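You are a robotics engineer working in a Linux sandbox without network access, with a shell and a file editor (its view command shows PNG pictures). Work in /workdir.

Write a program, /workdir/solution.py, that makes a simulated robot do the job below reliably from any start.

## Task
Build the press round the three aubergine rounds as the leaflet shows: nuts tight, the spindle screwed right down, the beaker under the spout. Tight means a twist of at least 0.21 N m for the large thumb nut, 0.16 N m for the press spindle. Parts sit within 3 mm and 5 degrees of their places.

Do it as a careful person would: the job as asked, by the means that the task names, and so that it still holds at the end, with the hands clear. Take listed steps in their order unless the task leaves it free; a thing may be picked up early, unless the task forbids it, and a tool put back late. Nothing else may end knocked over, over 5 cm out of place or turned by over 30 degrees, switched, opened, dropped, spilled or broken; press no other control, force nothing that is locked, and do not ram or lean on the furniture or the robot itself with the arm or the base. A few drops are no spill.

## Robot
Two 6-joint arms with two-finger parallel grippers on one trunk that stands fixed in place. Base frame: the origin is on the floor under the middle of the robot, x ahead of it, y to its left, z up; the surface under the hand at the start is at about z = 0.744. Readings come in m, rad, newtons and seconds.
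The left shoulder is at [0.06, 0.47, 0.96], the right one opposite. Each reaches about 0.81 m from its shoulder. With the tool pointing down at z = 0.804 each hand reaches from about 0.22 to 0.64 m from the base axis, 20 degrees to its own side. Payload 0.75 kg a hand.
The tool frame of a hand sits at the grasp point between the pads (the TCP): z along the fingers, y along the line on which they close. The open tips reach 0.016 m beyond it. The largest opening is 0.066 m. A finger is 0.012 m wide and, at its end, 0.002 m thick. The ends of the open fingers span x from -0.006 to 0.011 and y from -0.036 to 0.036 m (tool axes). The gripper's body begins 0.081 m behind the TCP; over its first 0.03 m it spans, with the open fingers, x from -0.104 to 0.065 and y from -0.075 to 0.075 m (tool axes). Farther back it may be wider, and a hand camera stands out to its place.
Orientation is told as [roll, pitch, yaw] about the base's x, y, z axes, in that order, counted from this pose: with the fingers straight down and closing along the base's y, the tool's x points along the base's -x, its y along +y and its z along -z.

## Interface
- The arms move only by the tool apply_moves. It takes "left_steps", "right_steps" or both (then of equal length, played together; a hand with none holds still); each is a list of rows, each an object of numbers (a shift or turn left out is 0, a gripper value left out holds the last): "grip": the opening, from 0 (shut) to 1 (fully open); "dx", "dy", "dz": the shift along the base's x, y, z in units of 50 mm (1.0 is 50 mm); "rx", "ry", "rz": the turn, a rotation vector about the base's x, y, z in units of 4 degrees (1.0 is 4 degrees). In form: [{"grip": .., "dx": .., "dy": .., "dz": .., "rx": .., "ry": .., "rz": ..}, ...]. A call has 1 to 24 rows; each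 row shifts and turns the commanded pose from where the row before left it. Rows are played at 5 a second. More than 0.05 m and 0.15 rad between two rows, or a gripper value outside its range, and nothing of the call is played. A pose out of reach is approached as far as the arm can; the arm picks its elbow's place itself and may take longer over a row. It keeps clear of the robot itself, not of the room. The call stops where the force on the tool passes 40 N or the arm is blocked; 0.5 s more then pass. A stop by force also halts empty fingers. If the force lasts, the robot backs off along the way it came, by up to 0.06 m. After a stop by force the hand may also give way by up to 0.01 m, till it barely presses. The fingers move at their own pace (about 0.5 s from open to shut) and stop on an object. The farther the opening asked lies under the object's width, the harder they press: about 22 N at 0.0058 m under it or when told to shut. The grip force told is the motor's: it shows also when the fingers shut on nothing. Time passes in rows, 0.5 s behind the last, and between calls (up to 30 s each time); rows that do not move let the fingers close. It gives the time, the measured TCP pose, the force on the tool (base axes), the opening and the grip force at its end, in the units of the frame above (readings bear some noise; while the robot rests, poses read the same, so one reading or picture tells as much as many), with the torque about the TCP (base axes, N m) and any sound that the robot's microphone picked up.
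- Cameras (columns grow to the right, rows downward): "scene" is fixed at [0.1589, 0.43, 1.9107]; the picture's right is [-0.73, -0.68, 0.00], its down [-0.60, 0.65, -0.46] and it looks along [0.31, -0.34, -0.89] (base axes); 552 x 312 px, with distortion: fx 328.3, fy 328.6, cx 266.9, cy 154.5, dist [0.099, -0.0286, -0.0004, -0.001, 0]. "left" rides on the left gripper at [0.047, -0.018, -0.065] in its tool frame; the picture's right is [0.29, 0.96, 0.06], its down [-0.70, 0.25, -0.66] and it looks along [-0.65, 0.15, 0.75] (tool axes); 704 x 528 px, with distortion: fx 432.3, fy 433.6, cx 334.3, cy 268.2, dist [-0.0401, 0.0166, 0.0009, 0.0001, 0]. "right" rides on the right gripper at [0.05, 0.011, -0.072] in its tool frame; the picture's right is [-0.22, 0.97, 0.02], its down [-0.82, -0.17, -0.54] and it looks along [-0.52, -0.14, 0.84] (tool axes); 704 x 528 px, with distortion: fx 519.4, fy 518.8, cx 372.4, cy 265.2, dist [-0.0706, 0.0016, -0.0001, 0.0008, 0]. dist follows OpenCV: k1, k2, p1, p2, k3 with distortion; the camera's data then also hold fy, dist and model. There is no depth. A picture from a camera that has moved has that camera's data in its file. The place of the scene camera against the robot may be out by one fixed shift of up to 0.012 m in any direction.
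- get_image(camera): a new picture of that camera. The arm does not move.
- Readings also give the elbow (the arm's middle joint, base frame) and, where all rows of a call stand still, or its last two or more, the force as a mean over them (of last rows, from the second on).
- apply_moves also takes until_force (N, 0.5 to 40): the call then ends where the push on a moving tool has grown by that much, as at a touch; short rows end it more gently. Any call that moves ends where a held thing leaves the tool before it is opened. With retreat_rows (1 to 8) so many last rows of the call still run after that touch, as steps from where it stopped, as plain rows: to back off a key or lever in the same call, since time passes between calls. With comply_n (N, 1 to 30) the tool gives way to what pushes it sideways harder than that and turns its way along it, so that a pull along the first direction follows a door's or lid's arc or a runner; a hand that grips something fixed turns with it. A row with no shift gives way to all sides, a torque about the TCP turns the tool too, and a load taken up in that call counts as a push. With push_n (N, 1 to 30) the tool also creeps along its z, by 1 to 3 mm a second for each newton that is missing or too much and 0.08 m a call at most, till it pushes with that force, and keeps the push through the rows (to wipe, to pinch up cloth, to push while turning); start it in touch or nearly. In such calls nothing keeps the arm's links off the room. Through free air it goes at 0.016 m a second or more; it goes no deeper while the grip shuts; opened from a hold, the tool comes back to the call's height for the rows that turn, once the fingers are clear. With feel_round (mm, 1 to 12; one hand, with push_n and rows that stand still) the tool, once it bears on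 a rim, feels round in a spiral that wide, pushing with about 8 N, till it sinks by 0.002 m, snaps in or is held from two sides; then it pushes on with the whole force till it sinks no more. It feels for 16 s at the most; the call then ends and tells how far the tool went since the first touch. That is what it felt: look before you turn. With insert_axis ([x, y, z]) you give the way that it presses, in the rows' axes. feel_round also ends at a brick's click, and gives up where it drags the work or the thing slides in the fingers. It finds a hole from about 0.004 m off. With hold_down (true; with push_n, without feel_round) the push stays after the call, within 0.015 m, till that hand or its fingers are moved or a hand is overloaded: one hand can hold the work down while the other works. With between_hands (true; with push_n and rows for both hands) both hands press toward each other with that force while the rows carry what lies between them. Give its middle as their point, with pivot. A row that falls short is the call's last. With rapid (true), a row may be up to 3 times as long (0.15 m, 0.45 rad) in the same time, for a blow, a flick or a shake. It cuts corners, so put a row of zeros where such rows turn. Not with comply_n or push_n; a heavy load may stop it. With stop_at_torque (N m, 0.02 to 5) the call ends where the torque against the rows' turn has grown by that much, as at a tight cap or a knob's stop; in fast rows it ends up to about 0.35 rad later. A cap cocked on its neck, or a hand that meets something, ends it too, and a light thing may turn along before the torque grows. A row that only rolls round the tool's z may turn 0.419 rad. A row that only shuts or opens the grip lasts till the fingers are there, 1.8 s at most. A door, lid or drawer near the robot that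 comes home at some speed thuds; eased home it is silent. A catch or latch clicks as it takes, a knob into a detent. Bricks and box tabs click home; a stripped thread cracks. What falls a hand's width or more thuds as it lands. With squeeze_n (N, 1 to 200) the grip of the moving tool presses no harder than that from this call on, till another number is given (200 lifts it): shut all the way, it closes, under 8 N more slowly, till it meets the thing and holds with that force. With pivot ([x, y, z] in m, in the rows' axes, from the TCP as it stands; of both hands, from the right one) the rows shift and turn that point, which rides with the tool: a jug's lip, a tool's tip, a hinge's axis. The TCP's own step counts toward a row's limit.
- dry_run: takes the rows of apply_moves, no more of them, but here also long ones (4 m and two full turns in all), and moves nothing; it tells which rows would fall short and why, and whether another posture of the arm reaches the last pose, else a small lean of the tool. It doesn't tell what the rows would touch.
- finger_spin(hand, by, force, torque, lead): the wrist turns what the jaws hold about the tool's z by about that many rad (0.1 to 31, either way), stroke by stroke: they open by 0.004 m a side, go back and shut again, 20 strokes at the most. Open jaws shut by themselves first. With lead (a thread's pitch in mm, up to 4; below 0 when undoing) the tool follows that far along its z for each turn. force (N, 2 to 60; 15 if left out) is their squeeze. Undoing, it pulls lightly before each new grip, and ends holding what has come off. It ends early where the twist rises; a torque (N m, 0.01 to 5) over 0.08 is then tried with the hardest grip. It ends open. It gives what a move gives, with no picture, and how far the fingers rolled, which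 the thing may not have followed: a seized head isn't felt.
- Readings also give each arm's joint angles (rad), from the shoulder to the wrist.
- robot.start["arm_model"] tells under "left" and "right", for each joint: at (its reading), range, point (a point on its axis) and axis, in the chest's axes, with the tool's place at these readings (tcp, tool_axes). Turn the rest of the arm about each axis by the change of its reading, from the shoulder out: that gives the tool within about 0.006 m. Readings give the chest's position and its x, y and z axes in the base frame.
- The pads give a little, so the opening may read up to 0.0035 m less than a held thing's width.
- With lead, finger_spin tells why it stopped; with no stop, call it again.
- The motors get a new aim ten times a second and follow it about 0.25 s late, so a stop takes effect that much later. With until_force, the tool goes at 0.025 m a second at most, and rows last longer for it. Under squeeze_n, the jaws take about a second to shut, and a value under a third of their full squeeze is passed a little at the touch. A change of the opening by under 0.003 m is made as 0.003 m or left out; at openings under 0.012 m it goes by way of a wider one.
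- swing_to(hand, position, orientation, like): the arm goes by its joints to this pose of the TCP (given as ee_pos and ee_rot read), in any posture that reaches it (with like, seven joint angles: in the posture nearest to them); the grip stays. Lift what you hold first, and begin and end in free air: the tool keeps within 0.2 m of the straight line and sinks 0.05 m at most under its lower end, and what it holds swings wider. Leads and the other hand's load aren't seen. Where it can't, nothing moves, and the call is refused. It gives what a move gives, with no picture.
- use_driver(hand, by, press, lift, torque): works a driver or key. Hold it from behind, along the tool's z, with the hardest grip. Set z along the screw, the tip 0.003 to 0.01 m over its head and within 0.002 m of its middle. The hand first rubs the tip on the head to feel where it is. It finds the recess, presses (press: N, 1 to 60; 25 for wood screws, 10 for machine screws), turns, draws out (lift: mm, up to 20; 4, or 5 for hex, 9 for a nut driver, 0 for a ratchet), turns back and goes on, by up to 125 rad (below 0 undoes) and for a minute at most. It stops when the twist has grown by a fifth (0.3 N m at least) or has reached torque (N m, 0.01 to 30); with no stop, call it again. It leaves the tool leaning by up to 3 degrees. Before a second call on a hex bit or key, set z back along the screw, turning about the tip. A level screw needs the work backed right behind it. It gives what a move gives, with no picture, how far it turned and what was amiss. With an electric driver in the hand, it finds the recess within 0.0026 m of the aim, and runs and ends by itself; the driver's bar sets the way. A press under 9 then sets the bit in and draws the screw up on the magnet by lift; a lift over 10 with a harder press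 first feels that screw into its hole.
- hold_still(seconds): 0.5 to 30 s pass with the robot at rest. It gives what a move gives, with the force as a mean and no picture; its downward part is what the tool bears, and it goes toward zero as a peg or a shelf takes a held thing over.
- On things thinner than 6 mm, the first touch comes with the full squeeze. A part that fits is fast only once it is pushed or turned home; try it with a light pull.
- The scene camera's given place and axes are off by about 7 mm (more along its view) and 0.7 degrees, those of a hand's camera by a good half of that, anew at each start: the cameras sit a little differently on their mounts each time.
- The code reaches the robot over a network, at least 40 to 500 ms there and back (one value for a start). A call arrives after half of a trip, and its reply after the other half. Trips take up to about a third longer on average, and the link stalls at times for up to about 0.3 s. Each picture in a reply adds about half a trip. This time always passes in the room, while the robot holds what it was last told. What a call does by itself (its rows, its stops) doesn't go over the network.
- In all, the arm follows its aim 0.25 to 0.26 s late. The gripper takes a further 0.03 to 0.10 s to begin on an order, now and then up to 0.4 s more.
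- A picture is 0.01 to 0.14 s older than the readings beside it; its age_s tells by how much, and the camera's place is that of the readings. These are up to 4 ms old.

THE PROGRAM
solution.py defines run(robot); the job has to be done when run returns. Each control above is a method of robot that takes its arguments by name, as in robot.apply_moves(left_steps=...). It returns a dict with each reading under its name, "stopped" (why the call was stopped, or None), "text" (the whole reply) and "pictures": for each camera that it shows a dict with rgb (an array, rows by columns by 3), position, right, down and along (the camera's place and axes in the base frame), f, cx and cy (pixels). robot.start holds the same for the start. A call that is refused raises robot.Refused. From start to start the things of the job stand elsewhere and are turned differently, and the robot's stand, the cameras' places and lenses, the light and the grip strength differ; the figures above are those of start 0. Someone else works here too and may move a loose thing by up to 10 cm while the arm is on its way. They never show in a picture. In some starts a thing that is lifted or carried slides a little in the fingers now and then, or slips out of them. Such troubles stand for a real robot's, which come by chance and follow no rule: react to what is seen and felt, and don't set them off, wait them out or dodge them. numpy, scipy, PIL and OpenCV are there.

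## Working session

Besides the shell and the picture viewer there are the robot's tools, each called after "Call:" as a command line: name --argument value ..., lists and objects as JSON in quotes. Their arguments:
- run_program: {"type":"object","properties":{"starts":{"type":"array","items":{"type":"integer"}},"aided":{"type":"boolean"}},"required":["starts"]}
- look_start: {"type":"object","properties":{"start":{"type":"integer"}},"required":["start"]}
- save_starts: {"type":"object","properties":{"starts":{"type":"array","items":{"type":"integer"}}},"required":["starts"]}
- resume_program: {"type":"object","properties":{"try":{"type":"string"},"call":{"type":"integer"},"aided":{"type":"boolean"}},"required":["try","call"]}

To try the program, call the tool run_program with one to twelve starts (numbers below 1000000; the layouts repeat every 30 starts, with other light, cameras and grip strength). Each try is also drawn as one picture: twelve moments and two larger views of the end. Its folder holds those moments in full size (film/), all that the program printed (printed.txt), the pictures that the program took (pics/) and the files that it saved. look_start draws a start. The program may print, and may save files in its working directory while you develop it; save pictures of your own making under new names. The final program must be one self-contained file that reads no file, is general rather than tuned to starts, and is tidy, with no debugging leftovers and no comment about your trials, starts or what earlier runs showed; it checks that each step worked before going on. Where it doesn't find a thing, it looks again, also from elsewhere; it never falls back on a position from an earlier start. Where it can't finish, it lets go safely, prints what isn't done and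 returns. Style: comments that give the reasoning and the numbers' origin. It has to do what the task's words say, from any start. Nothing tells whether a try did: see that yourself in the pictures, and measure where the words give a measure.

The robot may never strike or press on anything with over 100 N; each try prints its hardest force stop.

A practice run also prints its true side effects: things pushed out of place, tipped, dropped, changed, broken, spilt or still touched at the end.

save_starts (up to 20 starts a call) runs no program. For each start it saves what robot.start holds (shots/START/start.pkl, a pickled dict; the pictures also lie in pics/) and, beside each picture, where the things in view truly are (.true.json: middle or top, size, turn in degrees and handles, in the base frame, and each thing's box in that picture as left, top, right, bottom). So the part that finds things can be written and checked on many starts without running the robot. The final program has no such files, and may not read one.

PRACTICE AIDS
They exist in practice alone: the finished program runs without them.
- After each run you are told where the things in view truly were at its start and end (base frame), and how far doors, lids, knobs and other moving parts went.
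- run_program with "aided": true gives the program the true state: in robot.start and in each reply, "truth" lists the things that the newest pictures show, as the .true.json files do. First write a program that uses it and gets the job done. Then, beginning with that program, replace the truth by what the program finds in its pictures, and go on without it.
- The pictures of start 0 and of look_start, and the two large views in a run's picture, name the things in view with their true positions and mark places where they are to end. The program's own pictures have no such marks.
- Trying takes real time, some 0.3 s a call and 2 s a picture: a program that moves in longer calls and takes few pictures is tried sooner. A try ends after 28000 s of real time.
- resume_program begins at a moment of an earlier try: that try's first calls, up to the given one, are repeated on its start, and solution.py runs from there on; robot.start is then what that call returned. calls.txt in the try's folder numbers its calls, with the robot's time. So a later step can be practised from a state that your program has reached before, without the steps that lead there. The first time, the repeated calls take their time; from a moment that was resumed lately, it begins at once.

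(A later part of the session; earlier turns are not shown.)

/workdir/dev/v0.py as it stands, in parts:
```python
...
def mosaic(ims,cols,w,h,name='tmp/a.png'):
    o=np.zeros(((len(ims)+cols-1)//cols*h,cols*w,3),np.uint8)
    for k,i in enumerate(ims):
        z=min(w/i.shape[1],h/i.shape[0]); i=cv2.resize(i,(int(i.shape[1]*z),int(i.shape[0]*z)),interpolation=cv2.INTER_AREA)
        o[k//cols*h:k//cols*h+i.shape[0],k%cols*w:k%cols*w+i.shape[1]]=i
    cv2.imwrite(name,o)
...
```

```bash
cd /workdir; cat dev/x0.py; cat dev/v0.py; cat dev/m2.py; cat dev/e2.py; cat dev/e3.py
```

```text
import numpy as np, pickle, time
from scipy.spatial.transform import Rotation as Rot
R0=np.diag([-1.,1,-1])
L1,L2,L3,KINK=0.30594,0.3,0.1998,0.1974
def rv(v): return Rot.from_rotvec(v).as_matrix()
def Rz(a): return rv([0,0,a])
def Ry(a): return rv([0,a,0])
def Rx(a): return rv([a,0,0])
def lean(az,t,roll=0): return Rz(np.radians(az))@Ry(-np.radians(t))@R0@Rz(np.radians(roll))
M=np.array([[0,0,1.],[0,1,0],[-1,0,0]])
def ik(h,p,R):
    sg=1 if h=='right' else -1
    d=np.array(p)-L3*R[:,2]-[0.06,-0.47*sg,0.96]
    az=np.arctan2(d[1],d[0]); r=np.hypot(d[0],d[1])
    c=(d@d-L1*L1-L2*L2)/(2*L1*L2)
    if c>1: return None
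    b=np.arccos(c); e1=np.arctan2(d[2],r)+np.arctan2(L2*np.sin(b),L1+L2*np.cos(b))
    F=Rz(az)@Ry(-(e1-b))
    a5,a6,a7=Rot.from_matrix(F.T@R@M.T).as_euler('XYX')
    return np.array([sg*az,np.pi/2-KINK-e1,b+KINK,sg*a5,a6,sg*a7])
def pose(r,h):
    return np.array(r[h+'_ee_pos']), Rot.from_euler('xyz',r[h+'_ee_rot']).as_matrix()@R0
class X:
    def __init__(s,robot):
        s.robot=robot; s.r=robot.start; s.cmd={h:pose(s.r,h) for h in('left','right')}; s.log=[]; s.n=0
    def go(s,h,p,R,grip=None,v=0.04,quiet=False,**kw):
        p=np.array(p,float)
        q=ik(h,p,R)
        if q is None or q[2]<0.5 or abs(q[5])>3.0 or abs(q[3])>3 or q[4]>2.15:
            print('unreachable',h,p,q); return None
        p0,Ra=s.cmd[h]
        w0=p0-L3*Ra[:,2]; w1=p-L3*R[:,2]; w=Rot.from_matrix(R@Ra.T).as_rotvec()
        n=int(max(np.linalg.norm(p-p0)/v,np.linalg.norm(w1-w0)/v,np.linalg.norm(w)/0.11))+1
        rows=[]; last=p0
        for i in range(1,n+1):
            Ri=rv(w*i/n)@Ra; pi=w0+(w1-w0)*i/n+L3*Ri[:,2]
            row=dict(zip(['dx','dy','dz','rx','ry','rz'],map(float,np.r_[(pi-last)/0.05,np.degrees(w)/n/4]))); last=pi
            if grip is not None: row['grip']=grip
            rows.append(row)
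        for i in range(0,n,24):
            r=s.robot.apply_moves(**{h+'_steps':rows[i:i+24]},**kw)
        s.r=r; s.cmd[h]=(p,R)
        pm,Rm=pose(r,h)
        if r['stopped']: s.cmd[h]=(pm,Rm)
        if not quiet: print(h,p.round(4),'err',((pm-p)*1000).round(1),np.degrees(Rot.from_matrix(Rm@R.T).as_rotvec()).round(1),'dq',(np.delete(r[h+'_joint angles'],2)-q).round(3),r['stopped'],r['clock'],r[h+'_contact_force'])
        return r
    def pic(s,h):
        r=s.robot.get_image(camera=h)
        s.log.append(dict(cam=h,pic=r['pictures'][h],truth=r.get('truth'),r={k:v for k,v in s.r.items() if k not in('pictures','truth')}))
        return r
    def save(s):
        pickle.dump(s.log,open('log.pkl','wb'))
import numpy as np, cv2
from scipy.spatial.transform import Rotation as Rot
def frame(R=None,p=(0,0,0)):
    T=np.eye(4)
    if R is not None: T[:3,:3]=R
    T[:3,3]=p
    return T
def inv(T): return frame(T[:3,:3].T,-T[:3,:3].T@T[:3,3])
def put(T,P): return np.asarray(P)@T[:3,:3].T+T[:3,3]
def rv(v): return cv2.Rodrigues(np.asarray(v,float))[0]
def vec(R): return Rot.from_matrix(R).as_rotvec()
def twist(x): return frame(rv(x[3:6]),x[:3])
def unit(v): return v/(np.linalg.norm(v,axis=-1,keepdims=True)+1e-12)
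class Pic:
    def __init__(s,d):
        s.rgb=np.asarray(d['rgb']); s.f=np.array([d['f'],d['fy']]); s.c=np.array([d['cx'],d['cy']]); s.k=np.array(d['dist'])
        R=np.c_[d['right'],d['down'],d['along']]; u,_,vt=np.linalg.svd(R)
        s.told=frame(u@vt,d['position']); s.T=s.told.copy()
        s.im=cv2.GaussianBlur(np.log(s.rgb.astype(np.float32)+20),(0,0),0.7)
    def px(s,Q):
        x=Q[...,:2]/np.maximum(Q[...,2:],1e-3); r2=np.minimum((x*x).sum(-1,keepdims=True),1.6); k=s.k
        xy=x[...,:1]*x[...,1:]
        t=np.concatenate([2*k[2]*xy+k[3]*(r2+2*x[...,:1]**2),k[2]*(r2+2*x[...,1:]**2)+2*k[3]*xy],-1)
        return (x*(1+k[0]*r2+k[1]*r2*r2)+t)*s.f+s.c
    def proj(s,P): return s.px(put(inv(s.T),P))
    def ray(s,uv):
        K=np.array([[s.f[0],0,s.c[0]],[0,s.f[1],s.c[1]],[0,0,1]])
        x=cv2.undistortPoints(np.asarray(uv,float).reshape(-1,1,2),K,s.k).reshape(-1,2)
        return np.c_[x,np.ones(len(x))]@s.T[:3,:3].T
    def onz(s,uv,z):
        d=s.ray(uv); return s.T[:3,3]+d*((z-s.T[2,3])/d[:,2:])
UP=np.array([0,0,1.])
COUNTS=None
def count(L,step=0.003):
    n=max(1,int(round(L/step)))
    if COUNTS is not None:
        if COUNTS['i']>=len(COUNTS['l']): COUNTS['l'].append(n)
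        n=COUNTS['l'][COUNTS['i']]; COUNTS['i']+=1
    return n
class Shape:
    def __init__(s): s.E=[]; s.solids=[]; s.tag=[]
    def add(s,P,T,A,B,bev,rad,w):
        n=len(P); f=lambda v:np.broadcast_to(v,(n,3))
        s.E.append(np.c_[P,f(T),f(A),f(B),np.full(n,bev),np.full(n,rad),np.full(n,w)])
    def line(s,a,b,A,B,bev=0,w=1,rad=0):
        a=np.array(a,float);b=np.array(b,float);n=count(np.linalg.norm(b-a))
        s.add(a+np.outer((np.arange(n)+.5)/n,b-a),unit(b-a),A,B,bev,rad,w)
    def circle(s,r,z,at=(0,0),face=1,side=1,bev=0,w=1):
        n=max(16,count(2*np.pi*r)); a=np.arange(n)*2*np.pi/n; o=np.c_[np.cos(a),np.sin(a),0*a]
        s.add(o*r+[at[0],at[1],z],np.cross(UP,o),UP*face,o*side if side else UP*face,bev,0,w)
    def solid(s,poly,z0,z1):
        poly=np.array(poly,float); e=unit(np.roll(poly,-1,0)-poly); N=np.c_[e[:,1],-e[:,0],0*e[:,0]]
        s.solids.append((np.r_[N,[UP,-UP]],np.r_[(N[:,:2]*poly).sum(1),z1,-z0])); return N
    def prism(s,poly,z0,z1,bev=0,top=1,foot=1,sides=1):
        N=s.solid(poly,z0,z1)
        for i in range(len(poly)):
            a,b=poly[i],poly[(i+1)%len(poly)]
            if top: s.line([*a,z1],[*b,z1],UP,N[i],bev,top)
            if foot: s.line([*a,z0],[*b,z0],-UP,N[i],bev,foot)
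            if sides: s.line([*a,z0],[*a,z1],N[i-1],N[i],bev,sides)
    def box(s,x0,x1,y0,y1,z0,z1,**k): s.prism([(x0,y0),(x1,y0),(x1,y1),(x0,y1)],z0,z1,**k)
    def cyl(s,r,z0,z1,at=(0,0),bev=0,top=1,foot=1,sides=1):
        s.solid(ngon(20,r*np.cos(np.pi/20))+at,z0,z1)
        if top: s.circle(r,z1,at,1,1,bev,top)
        if foot: s.circle(r,z0,at,-1,1,bev,foot)
        if sides:
            for g in(1,-1): s.line([*at,z0],[*at,z1],UP,UP,0,sides,g*r)
    def done(s):
        s.E=np.vstack(s.E); return s
    def edges(s,eye):
        E=s.E; P,T,A,B=E[:,0:3],E[:,3:6],E[:,6:9],E[:,9:12]; bev,rad=E[:,12:13],E[:,13:14]
        V=eye-P; fa=(V*A).sum(1)>0; fb=(V*B).sum(1)>0
        Vp=V-T*(V*T).sum(1,keepdims=True); D=np.linalg.norm(Vp,axis=1,keepdims=True); S=np.cross(T,Vp)/D
        mid=unit(A+B); out=np.where((fa&fb)[:,None],mid,S*np.sign((S*mid).sum(1,keepdims=True)))
        k=np.clip(rad/D,-.99,.99)
        P=P+bev*(out-(A+B)/(1+(A*B).sum(1,keepdims=True)))+rad*(S*np.sqrt(1-k*k)+Vp/D*k)
        rd=rad[:,0]!=0
        return P,T,fa|fb|rd,(fa!=fb)|rd
    def hides(s,P,eye,grow):
        hid=np.zeros(len(P),bool)
        for N,d in s.solids:
            a=P@N.T-d-grow; b=eye@N.T-d-grow
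            t=a/(a-b+1e-12)
            hid|=(np.where(a>0,np.where(b>0,2,t),0).max(1)<np.where((a<=0)&(b>0),t,1).min(1))
        return hid
def ngon(n,ap,a0=0):
    a=(np.arange(n)-.5)*2*np.pi/n+a0
    return np.c_[np.cos(a),np.sin(a)]*ap/np.cos(np.pi/n)
def search(pic,u,n,K):
    if not hasattr(pic,'fl'): pic.fl=cv2.GaussianBlur(pic.rgb.astype(np.float32),(0,0),0.6)
    o=np.arange(-K-2,K+3); t=np.c_[-n[:,1],n[:,0]]
    g=u[:,None]+n[:,None]*o[None,:,None]
    pr=sum(cv2.remap(pic.fl,(g+t[:,None]*a).astype(np.float32),None,cv2.INTER_LINEAR,borderMode=cv2.BORDER_REPLICATE) for a in(-1.5,0,1.5))/3
    d=pr[:,2:]-pr[:,:-2]; st=np.linalg.norm(d,axis=2)
    if getattr(pic,'mask',None) is not None:
        st*=cv2.remap(pic.mask,g[:,1:-1].astype(np.float32),None,cv2.INTER_NEAREST)==0
    a,b,c=st[:,:-2],st[:,1:-1],st[:,2:]
    peak=(b>a)&(b>=c)&(a>0)&(c>0); off=o[2:-2]+np.clip(.5*(a-c)/(a-2*b+c-1e-9),-.5,.5)
    sc=peak*(b>5)*b/(b+15)*np.exp(-.5*(off/(K*.7))**2)
    j=sc.argmax(1); i=np.arange(len(u))
    return off[i,j],(sc[i,j]>0)*b[i,j]/(b[i,j]+10)
def sample(pic,sh,T,s,K):
    eye=put(inv(T),pic.T[:3,3])/s
    P,D,ok,sil=sh.edges(eye); ok&=~sh.hides(P+unit(eye-P)*(sh.E[:,12:13]*2),eye,-0.0012)
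    u=pic.proj(put(T,P*s)); t=unit(pic.proj(put(T,(P+D*1e-4)*s))-u); n=np.c_[t[:,1],-t[:,0]]
    H,W=pic.rgb.shape[:2]
    ok&=(u[:,0]>3)&(u[:,0]<W-4)&(u[:,1]>3)&(u[:,1]<H-4)
    idx=np.flatnonzero(ok)
    if getattr(pic,'mask',None) is not None: idx=idx[pic.mask[u[idx,1].astype(int),u[idx,0].astype(int)]==0]
    u=u[idx];n=n[idx]
    if not len(idx): return idx,u,n,np.zeros(0),np.zeros(0)
    off,w=search(pic,u,n,K)
    return idx,u,n,off,w*sh.E[idx,14]*np.where(sil[idx]|(sh.E[idx,12]==0),1,0.2)
def draw(pic,items,z=2,pad=30):
    im=cv2.resize(pic.rgb[...,::-1],None,fx=z,fy=z,interpolation=cv2.INTER_CUBIC); us=[]
    for sh,T,s in items:
        idx,u,n,off,w=sample(pic,sh,T,s,3); us.append(u)
        for p,o,ww in zip(u,off,w): cv2.circle(im,tuple(np.round(((p+.5)*z-.5)*8).astype(int)),6,(0,255,0) if ww>0 and abs(o)<1 else (255,100,0),-1,cv2.LINE_AA,3)
    u=np.vstack(us)
    if pad and len(u):
        a=np.maximum(u.min(0)-pad,0).astype(int)*z; b=(u.max(0)+pad).astype(int)*z; im=im[a[1]:b[1],a[0]:b[0]]
    return im[::-1,::-1].copy()
def mosaic(ims,cols,w,h,name='tmp/a.png'):
    o=np.zeros(((len(ims)+cols-1)//cols*h,cols*w,3),np.uint8)
    for k,i in enumerate(ims):
        z=min(w/i.shape[1],h/i.shape[0]); i=cv2.resize(i,(int(i.shape[1]*z),int(i.shape[0]*z)),interpolation=cv2.INTER_AREA)
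        o[k//cols*h:k//cols*h+i.shape[0],k%cols*w:k%cols*w+i.shape[1]]=i
    cv2.imwrite(name,o)
def devfit(build,par,views,s,Ks,free=True,sig=0.003,fixed=(),posesig=(0.02,0.1)):
    """views: list of [pic,T]; each view's object pose is free; shape parameters are shared"""
    global COUNTS
    names=[k for k in par if k not in fixed] if free else []; p0=dict(par)
    for K in Ks:
        COUNTS={'i':0,'l':[]}; sh=build(par); alt=[]
        for k in names:
            COUNTS['i']=0; alt.append(build({**par,k:par[k]+1e-5}))
        COUNTS=None
        m=len(names); H=np.zeros((m+6*len(views),)*2); g=np.zeros(len(H)); rms=[]
        for i,(pic,T) in enumerate(views):
            idx,u,n,off,w=sample(pic,sh,T,s,K); eye=put(inv(T),pic.T[:3,3])/s; P=sh.edges(eye)[0][idx]*s
            J=np.zeros((len(idx),len(H)))
            for j,a in enumerate(alt): J[:,j]=((pic.proj(put(T,a.edges(eye)[0][idx]*s))-u)*n).sum(1)/1e-5
            for j in range(6): J[:,m+6*i+j]=((pic.proj(put(T@twist(np.eye(6)[j]*1e-5),P))-u)*n).sum(1)/1e-5
            w=w/(1+(off/(K*.25))**2)**2/max(1,K/3)**2
            H+=J.T@(J*w[:,None]); g+=J.T@(w*off); rms.append(np.mean((w>0)&(abs(off)<1)))
        H+=np.diag(np.r_[[1/sig**2]*m,([posesig[0]**-2]*3+[posesig[1]**-2]*3)*len(views)]); g[:m]+=np.array([p0[k]-par[k] for k in names])/sig**2
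        x=np.linalg.solve(H,g)
        for j,k in enumerate(names): par[k]+=x[j]
        for i,v in enumerate(views): v[1]=v[1]@twist(x[m+6*i:m+6*i+6])
    sd=np.sqrt(np.diag(np.linalg.inv(H)))
    if free: print(', '.join(f'{k}={par[k]*1000:.1f}({sd[j]*1000:.1f})' for j,k in enumerate(names)))
    print(np.round(rms,2))
def fingermask(pics):
    m=np.max([p.rgb.max(2) for p in pics],0)<125
    return cv2.dilate(cv2.morphologyEx(m.astype(np.uint8),cv2.MORPH_OPEN,np.ones((5,5))),np.ones((7,7)))
import sys,pickle; sys.path.insert(0,'dev')
from v0 import *
np.set_printoptions(precision=4,suppress=True,linewidth=200)
def base(p):
    from types import SimpleNamespace as NS
    p=NS(**p); s=Shape()
    s.box(-p.fx,p.fx,-p.fy,p.fy,0,p.fz,bev=p.fb)
    s.box(-p.px,-p.fx+.004,-p.py,p.py,0,p.pz,bev=.001)
    s.cyl(p.cr,p.fz,p.t0,top=0,foot=.3,sides=.3)
    s.cyl(p.tr,p.t0,p.t1,bev=.001)
    s.prism(ngon(8,p.oa),p.t1,p.oz,foot=0,sides=0)
    s.box(-p.sx,-p.tr+.002,-p.sy,p.sy,p.s0,p.s1,bev=.0015)
    for k in range(8):
        R=rv([0,0,k*np.pi/4])
        s.line(R@[p.ia,-.013,p.oz],R@[p.ia,.013,p.oz],UP,UP)
        s.line(R@[p.sa,-.013,p.oz],R@[p.sa,.013,p.oz],UP,UP)
        for g in(1,-1): s.line(R@[p.ia+.001,g*p.sw,p.oz],R@[p.sa-.001,g*p.sw,p.oz],UP,UP)
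    for g in(1,-1):
        s.box(-p.bx,p.bx,*sorted([g*p.b0,g*p.b1]),p.fz,p.bz,bev=.002,foot=.2)
        s.cyl(p.pr,p.bz,p.z2,(0,g*p.y),bev=.001)
        s.cyl(p.sr,p.z2,p.z1,(0,g*p.y),bev=.001,foot=0)
    return s.done()
par=dict(fx=.06,fy=.1,fz=.01,fb=.002,px=.119,py=.028,pz=.004,cr=.025,t0=.046,t1=.066,tr=.066,oa=.058,oz=.07,sx=.08,sy=.008,s0=.046,s1=.053,ia=.04,sa=.054,sw=.014,bx=.016,b0=.068,b1=.1,bz=.065,pr=.0075,y=.085,z2=.19,z1=.229,sr=.004)
if __name__=='__main__':
  L=pickle.load(open('runs/005_start0/log.pkl','rb'))
  P=[Pic(l['pic']) for l in L]
  for h in('left','right'):
    m=fingermask([p for p,l in zip(P,L) if l['cam']==h])
    for p,l in zip(P,L):
        if l['cam']==h: p.mask=m
  B=frame(rv([0,0,.045]),[.5547,.031,.756]); views=[]
  def shift(pic,T):
    sh=base(par); idx,u,n,off,w=sample(pic,sh,T,.94,3)
    r=pic.rgb.astype(np.float32); red=cv2.GaussianBlur(np.clip((r[...,0]+10)/(r[...,1]+10)-1.7,0,.5),(0,0),2.5)
    gx=cv2.Sobel(red,-1,1,0); gy=cv2.Sobel(red,-1,0,1); best=(0,)
    for dx in range(-60,61,3):
      for dy in range(-60,61,3):
        v=np.clip(u+[dx,dy],0,[703,527]).astype(int); sc=abs(gx[v[:,1],v[:,0]]*n[:,0]+gy[v[:,1],v[:,0]]*n[:,1]).sum()
        best=max(best,(sc,dx,dy))
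    d=np.linalg.norm(put(T,[0,0,.06])-pic.T[:3,3])*.9
    return frame(None,pic.T[:3,:3]@np.r_[np.array(best[1:])/pic.f*d,0])@T
  for k in[4,5,6,7,8,9,10,11,19,20,21]:
    T=B if k<12 else frame(rv([0,0,.1]),[.55,.085,.756])
    views.append([P[k],shift(P[k],shift(P[k],T))])
  devfit(base,par,views,.94,[20]*4+[12]*4+[8]*4,free=False)
  devfit(base,par,views,.94,[8]*6+[5]*8+[3]*8,fixed=['y'])
  mosaic([draw(p,[(base(par),T,.94)]) for p,T in views],4,450,480)
  pickle.dump((par,[T for p,T in views]),open('tmp/base.pkl','wb'))
  for p,T in views: print(T[:3,3],np.degrees(vec(T[:3,:3])))
def findbase(pic):
    xs=np.arange(0.35,0.75,0.003); ys=np.arange(-0.25,0.3,0.003); G=np.stack(np.meshgrid(xs,ys,[0.815],indexing='ij'),-1)[:,:,0]
    r=cv2.remap(pic.rgb,pic.proj(G).astype(np.float32),None,cv2.INTER_LINEAR).astype(np.float32)
    red=((r[...,0]+5)/(r[...,1]+5)>1.9).astype(np.float32)
    d=np.hypot(*np.mgrid[-22:23,-22:23])*0.003
    k=((d>0.045)&(d<0.062))*1.; k/=k.sum(); k2=(d<0.032)*1.; k-=k2/k2.sum()
    sc=cv2.filter2D(red,-1,k); i,j=np.unravel_index(sc.argmax(),sc.shape)
    return xs[i],ys[j]
def run(robot):
    x=X(robot)
    def v(h,p,az,t,roll=0,**k):
        if x.go(h,p,lean(az,t,roll),**k): x.pic(h)
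    for h,g in(('left',1),('right',-1)):
        x.go(h,np.r_[x.cmd[h][0][:2],1.1],lean(0,0)); x.go(h,[0.25,0.68*g,1.1],lean(0,0))
    bx,by=findbase(Pic(x.pic('scene')['pictures']['scene'])); print('base',bx,by)
    for h,g in(('left',1),('right',-1)):
        v(h,[0.38,by+0.42*g,1.1],0,0)
        v(h,[0.38,by+0.25*g,1.1],0,0)
        v(h,[0.50,by+0.25*g,1.05],0,0)
        v(h,[0.50,by+0.45*g,1.03],0,0,grip=0.5)
        v(h,[0.55,by+0.50*g,1.03],-70*g,0,grip=0.0)
        v(h,[0.33,by+0.12*g,1.1],-20*g,0,grip=1.0)
        a=np.degrees(np.arctan2(by-0.47*g,bx-0.06))
        def at(az,d,z): return [bx-d*np.cos(np.radians(az)),by-d*np.sin(np.radians(az)),z]
        v(h,at(a,0.17,0.97),a,15)
        v(h,at(0,0.17,0.97),0,15)
        v(h,at(0,0.2,0.88),0,40)
        v(h,at(a*.5,0.2,0.92),a*.5,30)
        v(h,at(a,0.17,0.97),a,15)
        v(h,at(-70*g,0.2,0.99),-70*g,20)
        v(h,at(a,0.14,1.06),a,10)
        v(h,at(a,0.12,1.08),a,20,70*g)
        v(h,at(a,0.02,1.08),a,45,160*g)
        v(h,at(0,0.0,1.08),a+20*g,52,175*g)
        v(h,at(a,0.02,1.08),a,45,160*g)
        x.go(h,at(a,0.14,1.1),lean(a,20,70*g))
        v(h,at(a,0.14,1.06),a,10)
        x.go(h,[0.25,0.68*g,1.1],lean(0,0))
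    x.save()
def run(robot):
    x=X(robot); H=(('left',1),('right',-1))
    for h,g in H:
        x.go(h,np.r_[x.cmd[h][0][:2],1.1],lean(0,0),quiet=True); x.go(h,[0.25,0.55*g,1.1],lean(0,0),quiet=True)
    bx,by=findbase(Pic(x.pic('scene')['pictures']['scene'])); print('base',bx,by)
    for h,g in H:
        p=np.array([bx-0.005*g,by+0.085*g,0.835]); R=lean(-25*g,55); f=R[:,2]*[1,1,0]; f/=np.linalg.norm(f)
        x.go(h,p-0.1*f+[0,0,0.15],R,quiet=True)
        x.go(h,p-0.06*f+[0,0,0.04],R,quiet=True)
        q=p+0.004*f
        x.go(h,q+[0,0,0.01],R,v=0.01,quiet=True)
        for i in range(3):
            x.go(h,x.cmd[h][0]+0.8*(q-pose(x.r,h)[0]),R,quiet=True)
        x.pic(h)
        x.go(h,x.cmd[h][0],R,grip=0,quiet=True); print(x.r[h+'_opening'])
    for k in range(14):
        r=robot.apply_moves(left_steps=[dict(dx=-0.1)]*4,right_steps=[dict(dx=-0.1)]*4)
        print(k,r['stopped'],*[np.round(r[h+n],d) for h,g in H for n,d in(('_ee_pos',3),('_contact_force',0),('_opening',3))],[l for l in r['text'].split('\n') if 'sound' in l or 'heard' in l])
        if r['stopped']: break
    r=robot.apply_moves(left_steps=[dict(dx=0.1)]*2+[dict(grip=1)],right_steps=[dict(dx=0.1)]*2+[dict(grip=1)])
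    x.pic('scene')
    x.save()
```

View /workdir/start0/pics/000_scene.png

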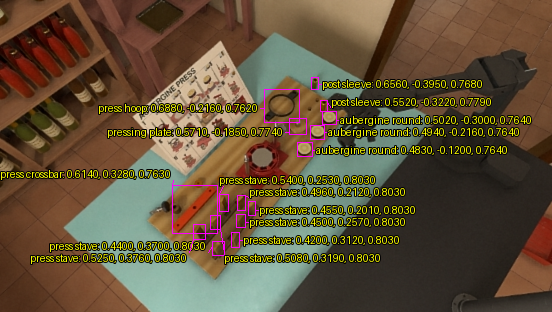

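```bash
cd /workdir; ls runs/005_start0 runs/005_start0/pics runs/006_start2/pics; cat shots/2/pics/*scene.true.json 2>/dev/null | head -c 3000; ls shots/2 shots/2/*; cat tile.py
```

```text
runs/005_start0:
calls.txt
film
film.png
log.pkl
pics
printed.txt
solution.py

runs/005_start0/pics:
000_left.json
000_left.png
000_right.json
000_right.png
000_scene.json
000_scene.png
002_left.json
002_left.png
004_left.json
004_left.png
007_left.json
007_left.png
009_left.json
009_left.png
011_left.json
011_left.png
013_left.json
013_left.png
016_left.json
016_left.png
018_left.json
018_left.png
020_left.json
020_left.png
023_left.json
023_left.png
025_left.json
025_left.png
027_left.json
027_left.png
030_left.json
030_left.png
032_left.json
032_left.png
034_left.json
034_left.png
038_left.json
038_left.png
041_left.json
041_left.png
044_right.json
044_right.png
047_right.json
047_right.png
049_right.json
049_right.png
051_right.json
051_right.png
054_right.json
054_right.png
056_right.json
056_right.png
058_right.json
058_right.png
060_right.json
060_right.png
061_scene.json
061_scene.png

runs/006_start2/pics:
000_left.json
000_left.png
000_right.json
000_right.png
000_scene.json
000_scene.png
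006_scene.json
006_scene.png
008_left.json
008_left.png
010_left.json
010_left.png
013_left.json
013_left.png
015_left.json
015_left.png
018_left.json
018_left.png
020_left.json
020_left.png
023_left.json
023_left.png
025_left.json
025_left.png
027_left.json
027_left.png
030_left.json
030_left.png
032_left.json
032_left.png
034_left.json
034_left.png
037_left.json
037_left.png
039_left.json
039_left.png
042_left.json
042_left.png
044_left.json
044_left.png
046_left.json
046_left.png
050_left.json
050_left.png
054_right.json
054_right.png
056_right.json
056_right.png
059_right.json
059_right.png
061_right.json
061_right.png
064_right.json
064_right.png
066_right.json
066_right.png
069_right.json
069_right.png
071_right.json
071_right.png
073_right.json
073_right.png
076_right.json
076_right.png
078_right.json
078_right.png
{"time_s": 0.0, "things": [{"name": "aubergine round", "centre": [0.47, -0.13, 0.751], "size": [0.058, 0.058, 0.018], "yaw": -98.0, "tilt": 0, "foot_top_z": [0.742, 0.76], "box": [299, 127, 314, 142]}, {"name": "aubergine round", "centre": [0.494, -0.204, 0.751], "size": [0.058, 0.058, 0.018], "yaw": -85.0, "tilt": 0, "foot_top_z": [0.742, 0.76], "box": [306, 111, 320, 125]}, {"name": "aubergine round", "centre": [0.501, -0.293, 0.751], "size": [0.058, 0.058, 0.018], "yaw": -85.0, "tilt": 0, "foot_top_z": [0.742, 0.76], "box": [318, 97, 333, 110]}, {"name": "post sleeve", "centre": [0.661, -0.341, 0.767], "size": [0.026, 0.026, 0.05], "yaw": -102.0, "tilt": 0, "foot_top_z": [0.742, 0.792], "box": [299, 64, 307, 78]}, {"name": "post sleeve", "centre": [0.56, -0.355, 0.767], "size": [0.026, 0.026, 0.05], "yaw": -15.0, "tilt": 0, "foot_top_z": [0.742, 0.792]}, {"name": "press hoop", "centre": [0.701, -0.196, 0.749], "size": [0.2, 0.118, 0.014], "yaw": 88.0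, "tilt": 0, "foot_top_z": [0.742, 0.756], "box": [253, 73, 292, 109]}, {"name": "press stave", "centre": [0.457, 0.239, 0.792], "size": [0.026, 0.012, 0.1], "yaw": -86.0, "tilt": 0, "foot_top_z": [0.742, 0.842], "box": [239, 199, 249, 211]}, {"name": "press stave", "centre": [0.452, 0.299, 0.792], "size": [0.026, 0.012, 0.1], "yaw": 95.0, "tilt": 0, "foot_top_z": [0.742, 0.842], "box": [228, 213, 238, 225]}, {"name": "press stave", "centre": [0.473, 0.348, 0.792], "size": [0.026, 0.012, 0.1], "yaw": 82.0, "tilt": 0, "foot_top_z": [0.742, 0.842], "box": [212, 221, 224, 232]}, {"name": "press stave", "centre": [0.443, 0.419, 0.792], "size": [0.026, 0.012, 0.1], "yaw": -85.0, "tilt": 0, "foot_top_z": [0.742, 0.842], "box": [203, 245, 216, 255]}, {"name": "press stave", "centre": [0.525, 0.245, 0.792], "size": [0.026, 0.012, 0.1], "yaw": 95.0, "tilt": 0, "foot_top_z": [0.742, 0.842], "box": [223, 187, 234, 200]}, {"name": "press stave", "centre": [0.493, 0.311, 0.792], "size": [0.026, 0.012, 0.1], "yaw": -100.0, "tilt": 0, "foot_top_z": [0.742, 0.842], "box": [215, 209, 228, 220]}, {"name": "press stave", "centre": [0.515, 0.364, 0.792], "size": [0.026, 0.012, 0.1], "yaw": 95.0, "tilt": 0, "foot_top_z": [0.742, 0.842], "box": [199, 216, 212, 227]}, {"name": "press stave", "centre": [0.511, 0.424, 0.792], "size": [0.026, 0.012, 0.1], "yaw": 95.0, "tilt": 0, "foot_top_z": [0.742, 0.842], "box": [186, 232, 201, 242]}, {"name": "pressing plate", "centre": [0.584, -0.204, 0.762], "size": [0.074, 0.074, 0.04], "yaw": -66.0, "tilt": 0, "foot_top_z": [0.742, 0.782], "box": [287, 97, 305, 114]}, {"name": "press crossbar", "centre": [0.586, 0.335, 0.75], "size": [0.206, 0.032, 0.016], "yaw": 108.0, "tilt": 0, "foot_top_z": [0.742, 0.758], "box": [183, 177, 218, 233]}]}shots/2/start.pkl

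shots/2:
pics
start.pkl

shots/2/pics:
000_left.json
000_left.png
000_left.true.json
000_right.json
000_right.png
000_right.true.json
000_scene.json
000_scene.png
000_scene.true.json
import sys,cv2,numpy as np
# usage: tile.py out cols scale [rot] files...
out=sys.argv[1]; cols=int(sys.argv[2]); sc=float(sys.argv[3]); fs=sys.argv[4:]
rot=fs[0]=='rot'
if rot: fs=fs[1:]
ims=[]
for f in fs:
    im=cv2.imread(f)
    if rot: im=im[::-1,::-1].copy()
    im=cv2.resize(im,None,fx=sc,fy=sc,interpolation=cv2.INTER_AREA if sc<1 else cv2.INTER_CUBIC)
    cv2.putText(im,f.split('/')[-1][:-4],(4,14),0,0.5,(0,255,255),1)
    ims.append(im)
h=max(i.shape[0] for i in ims); w=max(i.shape[1] for i in ims)
rows=(len(ims)+cols-1)//cols
o=np.zeros((rows*h,cols*w,3),np.uint8)
for k,i in enumerate(ims): o[k//cols*h:k//cols*h+i.shape[0],k%cols*w:k%cols*w+i.shape[1]]=i
cv2.imwrite(out,o)
```

```bash
cd /workdir; P=runs/005_start0/pics; python tile.py tmp/a.png 3 0.85 rot $P/002_left.png $P/007_left.png $P/013_left.png $P/025_left.png $P/030_left.png $P/034_left.png $P/038_left.png $P/054_right.png $P/058_right.png
```

```text
(no output)
```

View /workdir/tmp/a.png

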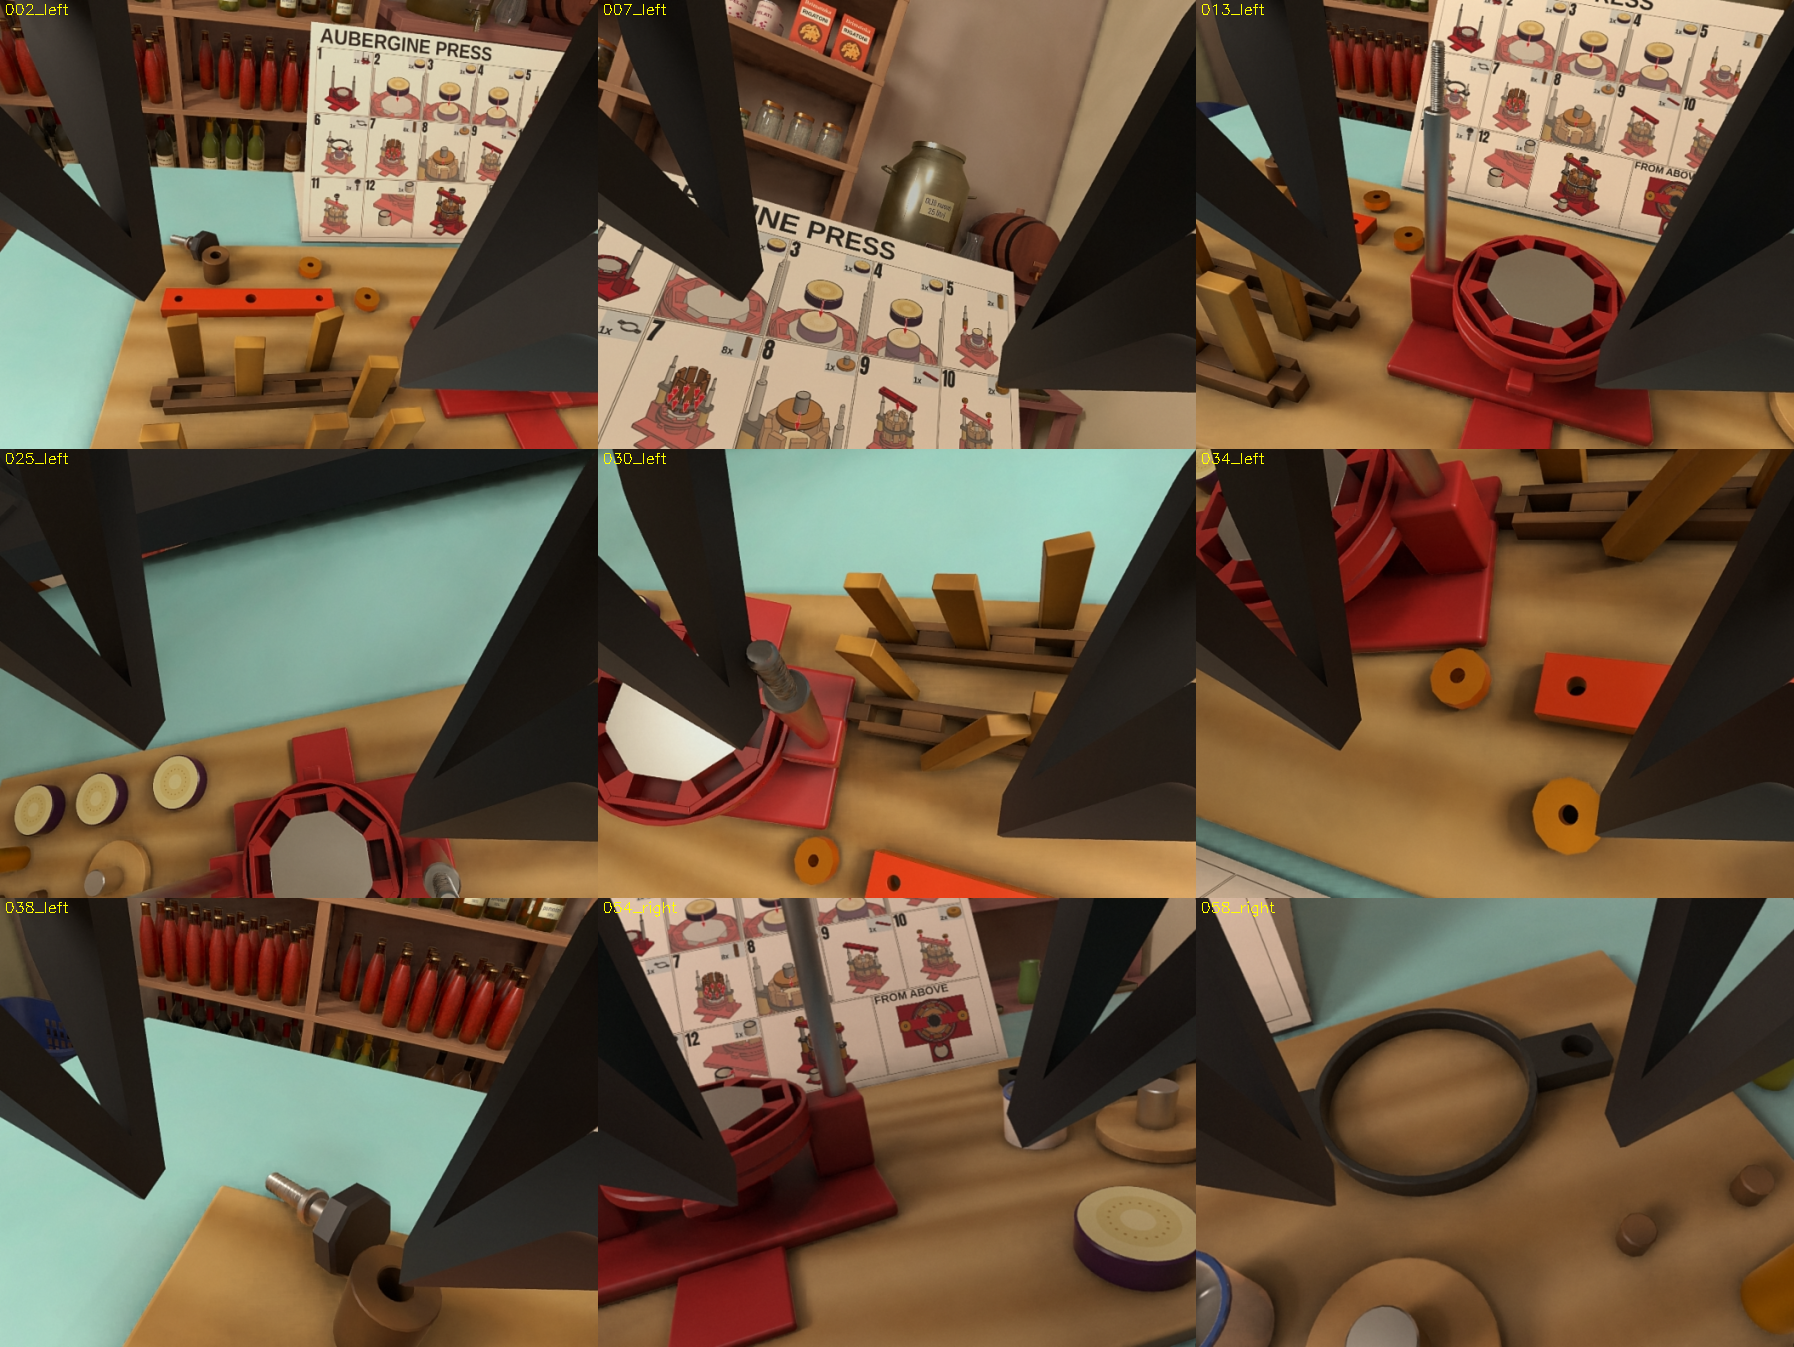

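```bash
cd /workdir; A=runs/006_start2/pics; B=runs/006_start3/pics; C=runs/006_start9/pics; python tile.py tmp/a.png 4 0.66 rot $A/008_left.png $A/013_left.png $A/054_right.png $A/059_right.png $B/008_left.png $B/015_left.png $B/054_right.png $B/061_right.png $C/008_left.png $C/018_left.png $C/054_right.png $C/064_right.png $A/023_left.png $A/042_left.png $B/071_right.png $C/076_right.png
```

```text
[ WARN:0@0.167] global loadsave.cpp:275 findDecoder imread_('runs/006_start3/pics/071_right.png'): can't open/read file: check file path/integrity
Traceback (most recent call last):
  File "/workdir/tile.py", line 9, in <module>
    if rot: im=im[::-1,::-1].copy()
               ~~^^^^^^^^^^^
TypeError: 'NoneType' object is not subscriptable
```

View /workdir/tmp/a.png

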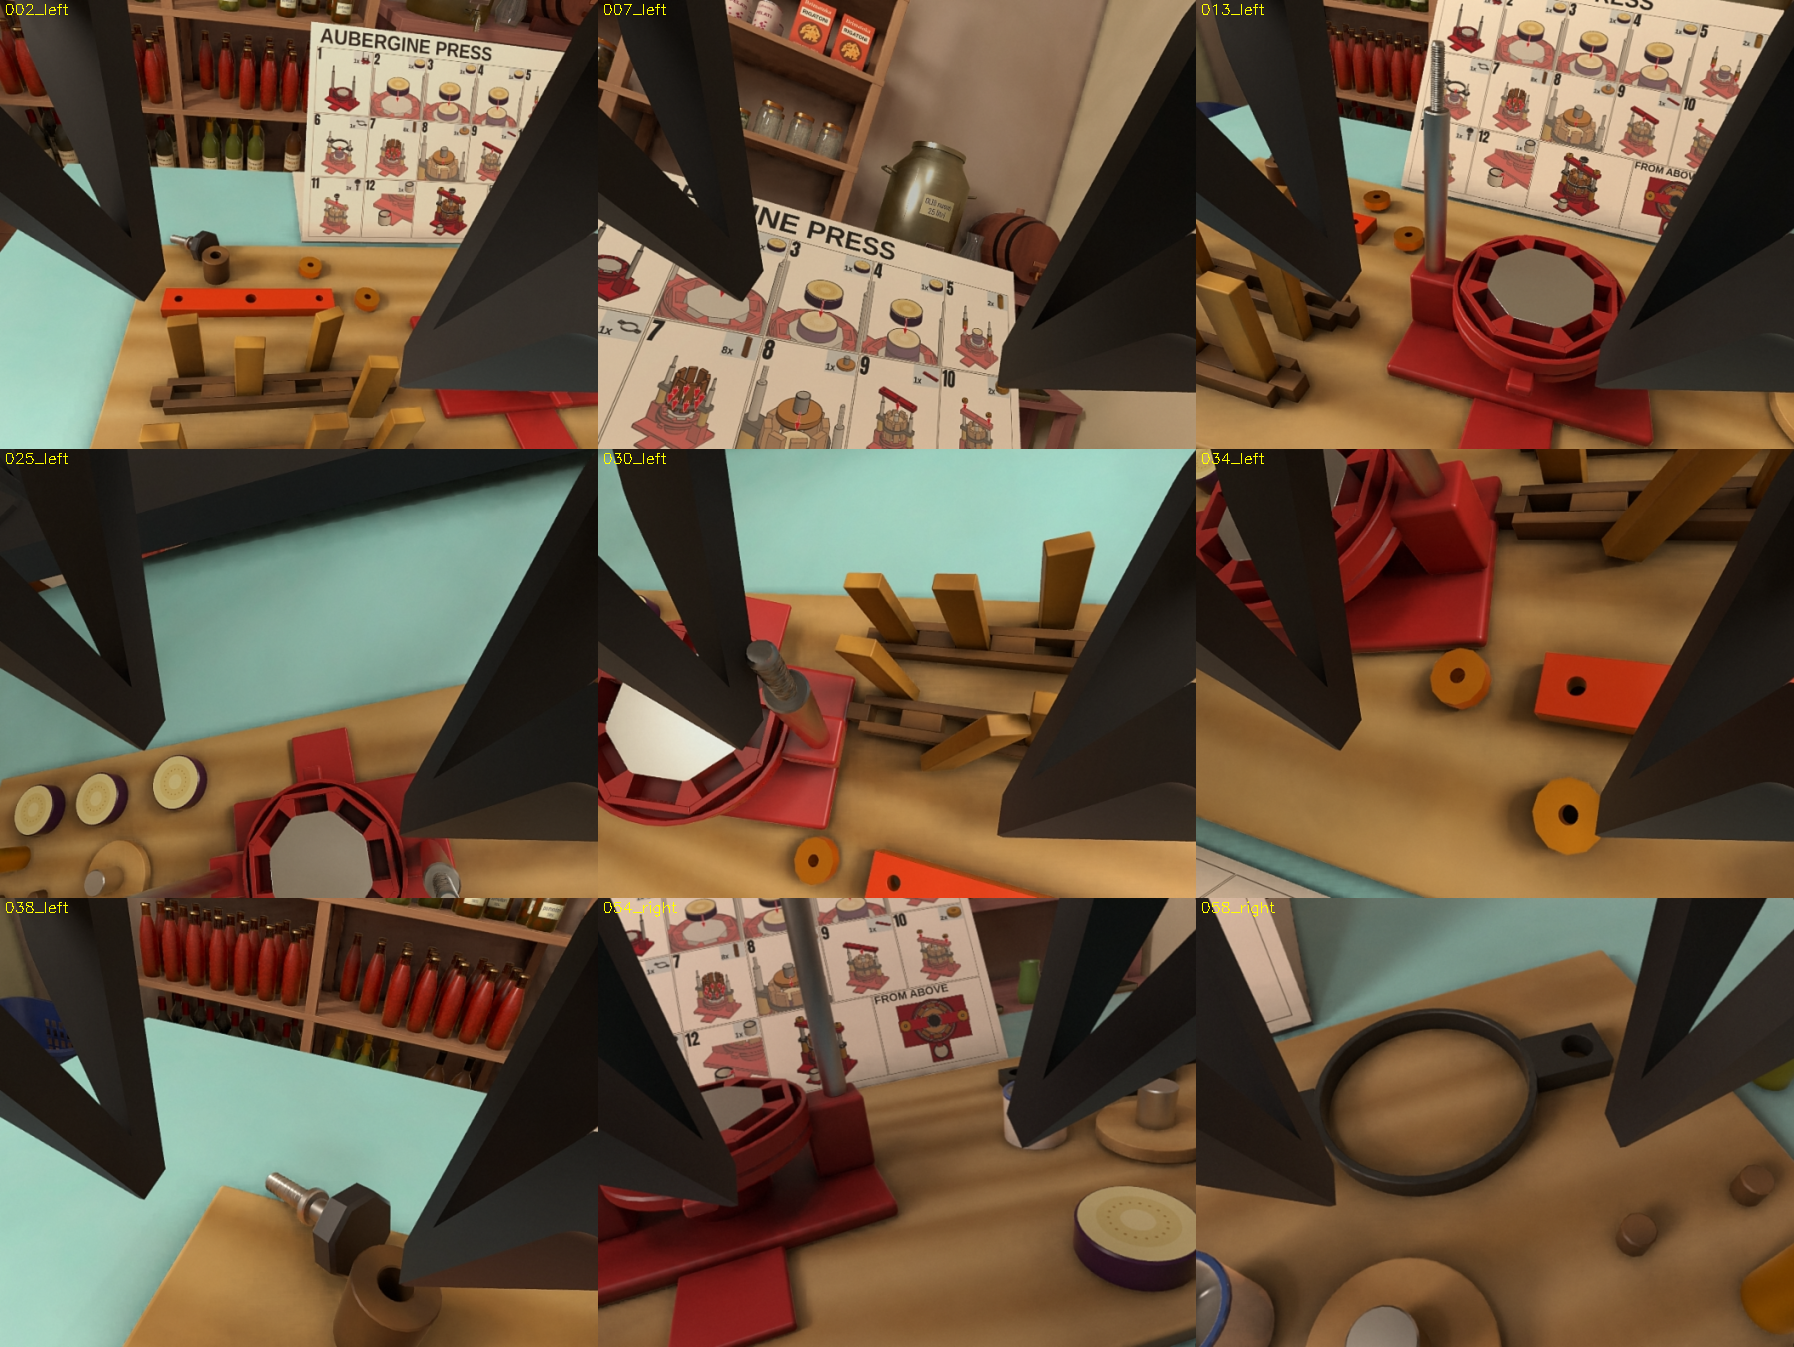

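```bash
cd /workdir; rm -f tmp/a.png; python - <<'E'
import pickle,sys
sys.path.insert(0,'dev')
from v0 import *
ims=[]
for s,ks in((2,(1,3,0,2)),(3,(1,4,0,3)),(9,(1,5,0,4))):
    L=pickle.load(open(f'runs/006_start{s}/log.pkl','rb'))
    r0=[i for i,l in enumerate(L) if l['cam']=='right'][0]; print(len(L),r0)
    for k in (ks[0],ks[1],r0+ks[2],r0+ks[3]): ims.append(L[k]['pic']['rgb'][::-1,::-1,::-1])
for k in(7,15,r0+7,r0+9): ims.append(L[k]['pic']['rgb'][::-1,::-1,::-1])
mosaic(ims,4,464,348)
print({k:(v if k!='rgb' else 0) for k,v in L[3]['pic'].items()}); print(L[3]['r'])
E
```

```text
30 19
28 19
30 19
{'position': array([0.4506, 0.2743, 1.1206]), 'right': array([-0.2254,  0.9743,  0.0029]), 'down': array([0.8049, 0.1846, 0.564 ]), 'along': array([ 0.549 ,  0.1294, -0.8258]), 'f': 522.8, 'cx': 365.9, 'cy': 270.2, 'fy': 522.3, 'dist': array([-0.0437,  0.0068,  0.0007, -0.0002,  0.    ]), 'model': 'radial', 'age_s': 0.074, 'rgb': 0}
{'stopped': None, 'text': "clock: 14.9\nleft_ee_pos: [0.4965, 0.2797, 1.052]\nleft_ee_rot: [-0.011, 0.0, 0.0]\nleft_contact_force: [-18.1, 7.4, -8.7]\nleft_torque: [-0.21, -0.34, 0.02]\nleft_opening: 0.066\nleft_grip_force: 0.1\nleft_joint angles: [0.407, 0.429, 0.0, 0.997, 0.009, 1.714, 0.408]\nleft_elbow: [0.2241, 0.399, 1.208]\nright_ee_pos: [0.2484, -0.6784, 1.1046]\nright_ee_rot: [0.033, 0.002, 0.0]\nright_contact_force: [-4.8, 8.6, -5.9]\nright_torque: [0.3, 0.2, 0.0]\nright_opening: 0.066\nright_grip_force: 0.0\nright_joint angles: [-0.85, -0.234, 0.0, 1.676, 0.021, 1.726, -0.848]\nright_elbow: [0.0519, -0.4609, 1.2662]\nleft joints allow a turn about the tool's z of: [3.316, -2.618]\nchest position: [0.0002, -0.0, 0.9601]\nchest axes: [[1.0, 0.0, 0.0], [0.0, 1.0, 0.0], [0.0, 0.0, 1.0]]", 'clock': 14.9, 'left_ee_pos': [0.4965, 0.2797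, 1.052], 'left_ee_rot': [-0.011, 0.0, 0.0], 'left_contact_force': [-18.1, 7.4, -8.7], 'left_torque': [-0.21, -0.34, 0.02], 'left_opening': 0.066, 'left_grip_force': 0.1, 'left_joint angles': [0.407, 0.429, 0.0, 0.997, 0.009, 1.714, 0.408], 'left_elbow': [0.2241, 0.399, 1.208], 'right_ee_pos': [0.2484, -0.6784, 1.1046], 'right_ee_rot': [0.033, 0.002, 0.0], 'right_contact_force': [-4.8, 8.6, -5.9], 'right_torque': [0.3, 0.2, 0.0], 'right_opening': 0.066, 'right_grip_force': 0.0, 'right_joint angles': [-0.85, -0.234, 0.0, 1.676, 0.021, 1.726, -0.848], 'right_elbow': [0.0519, -0.4609, 1.2662], "left joints allow a turn about the tool's z of": [3.316, -2.618], 'chest position': [0.0002, -0.0, 0.9601], 'chest axes': [[1.0, 0.0, 0.0], [0.0, 1.0, 0.0], [0.0, 0.0, 1.0]]}
```

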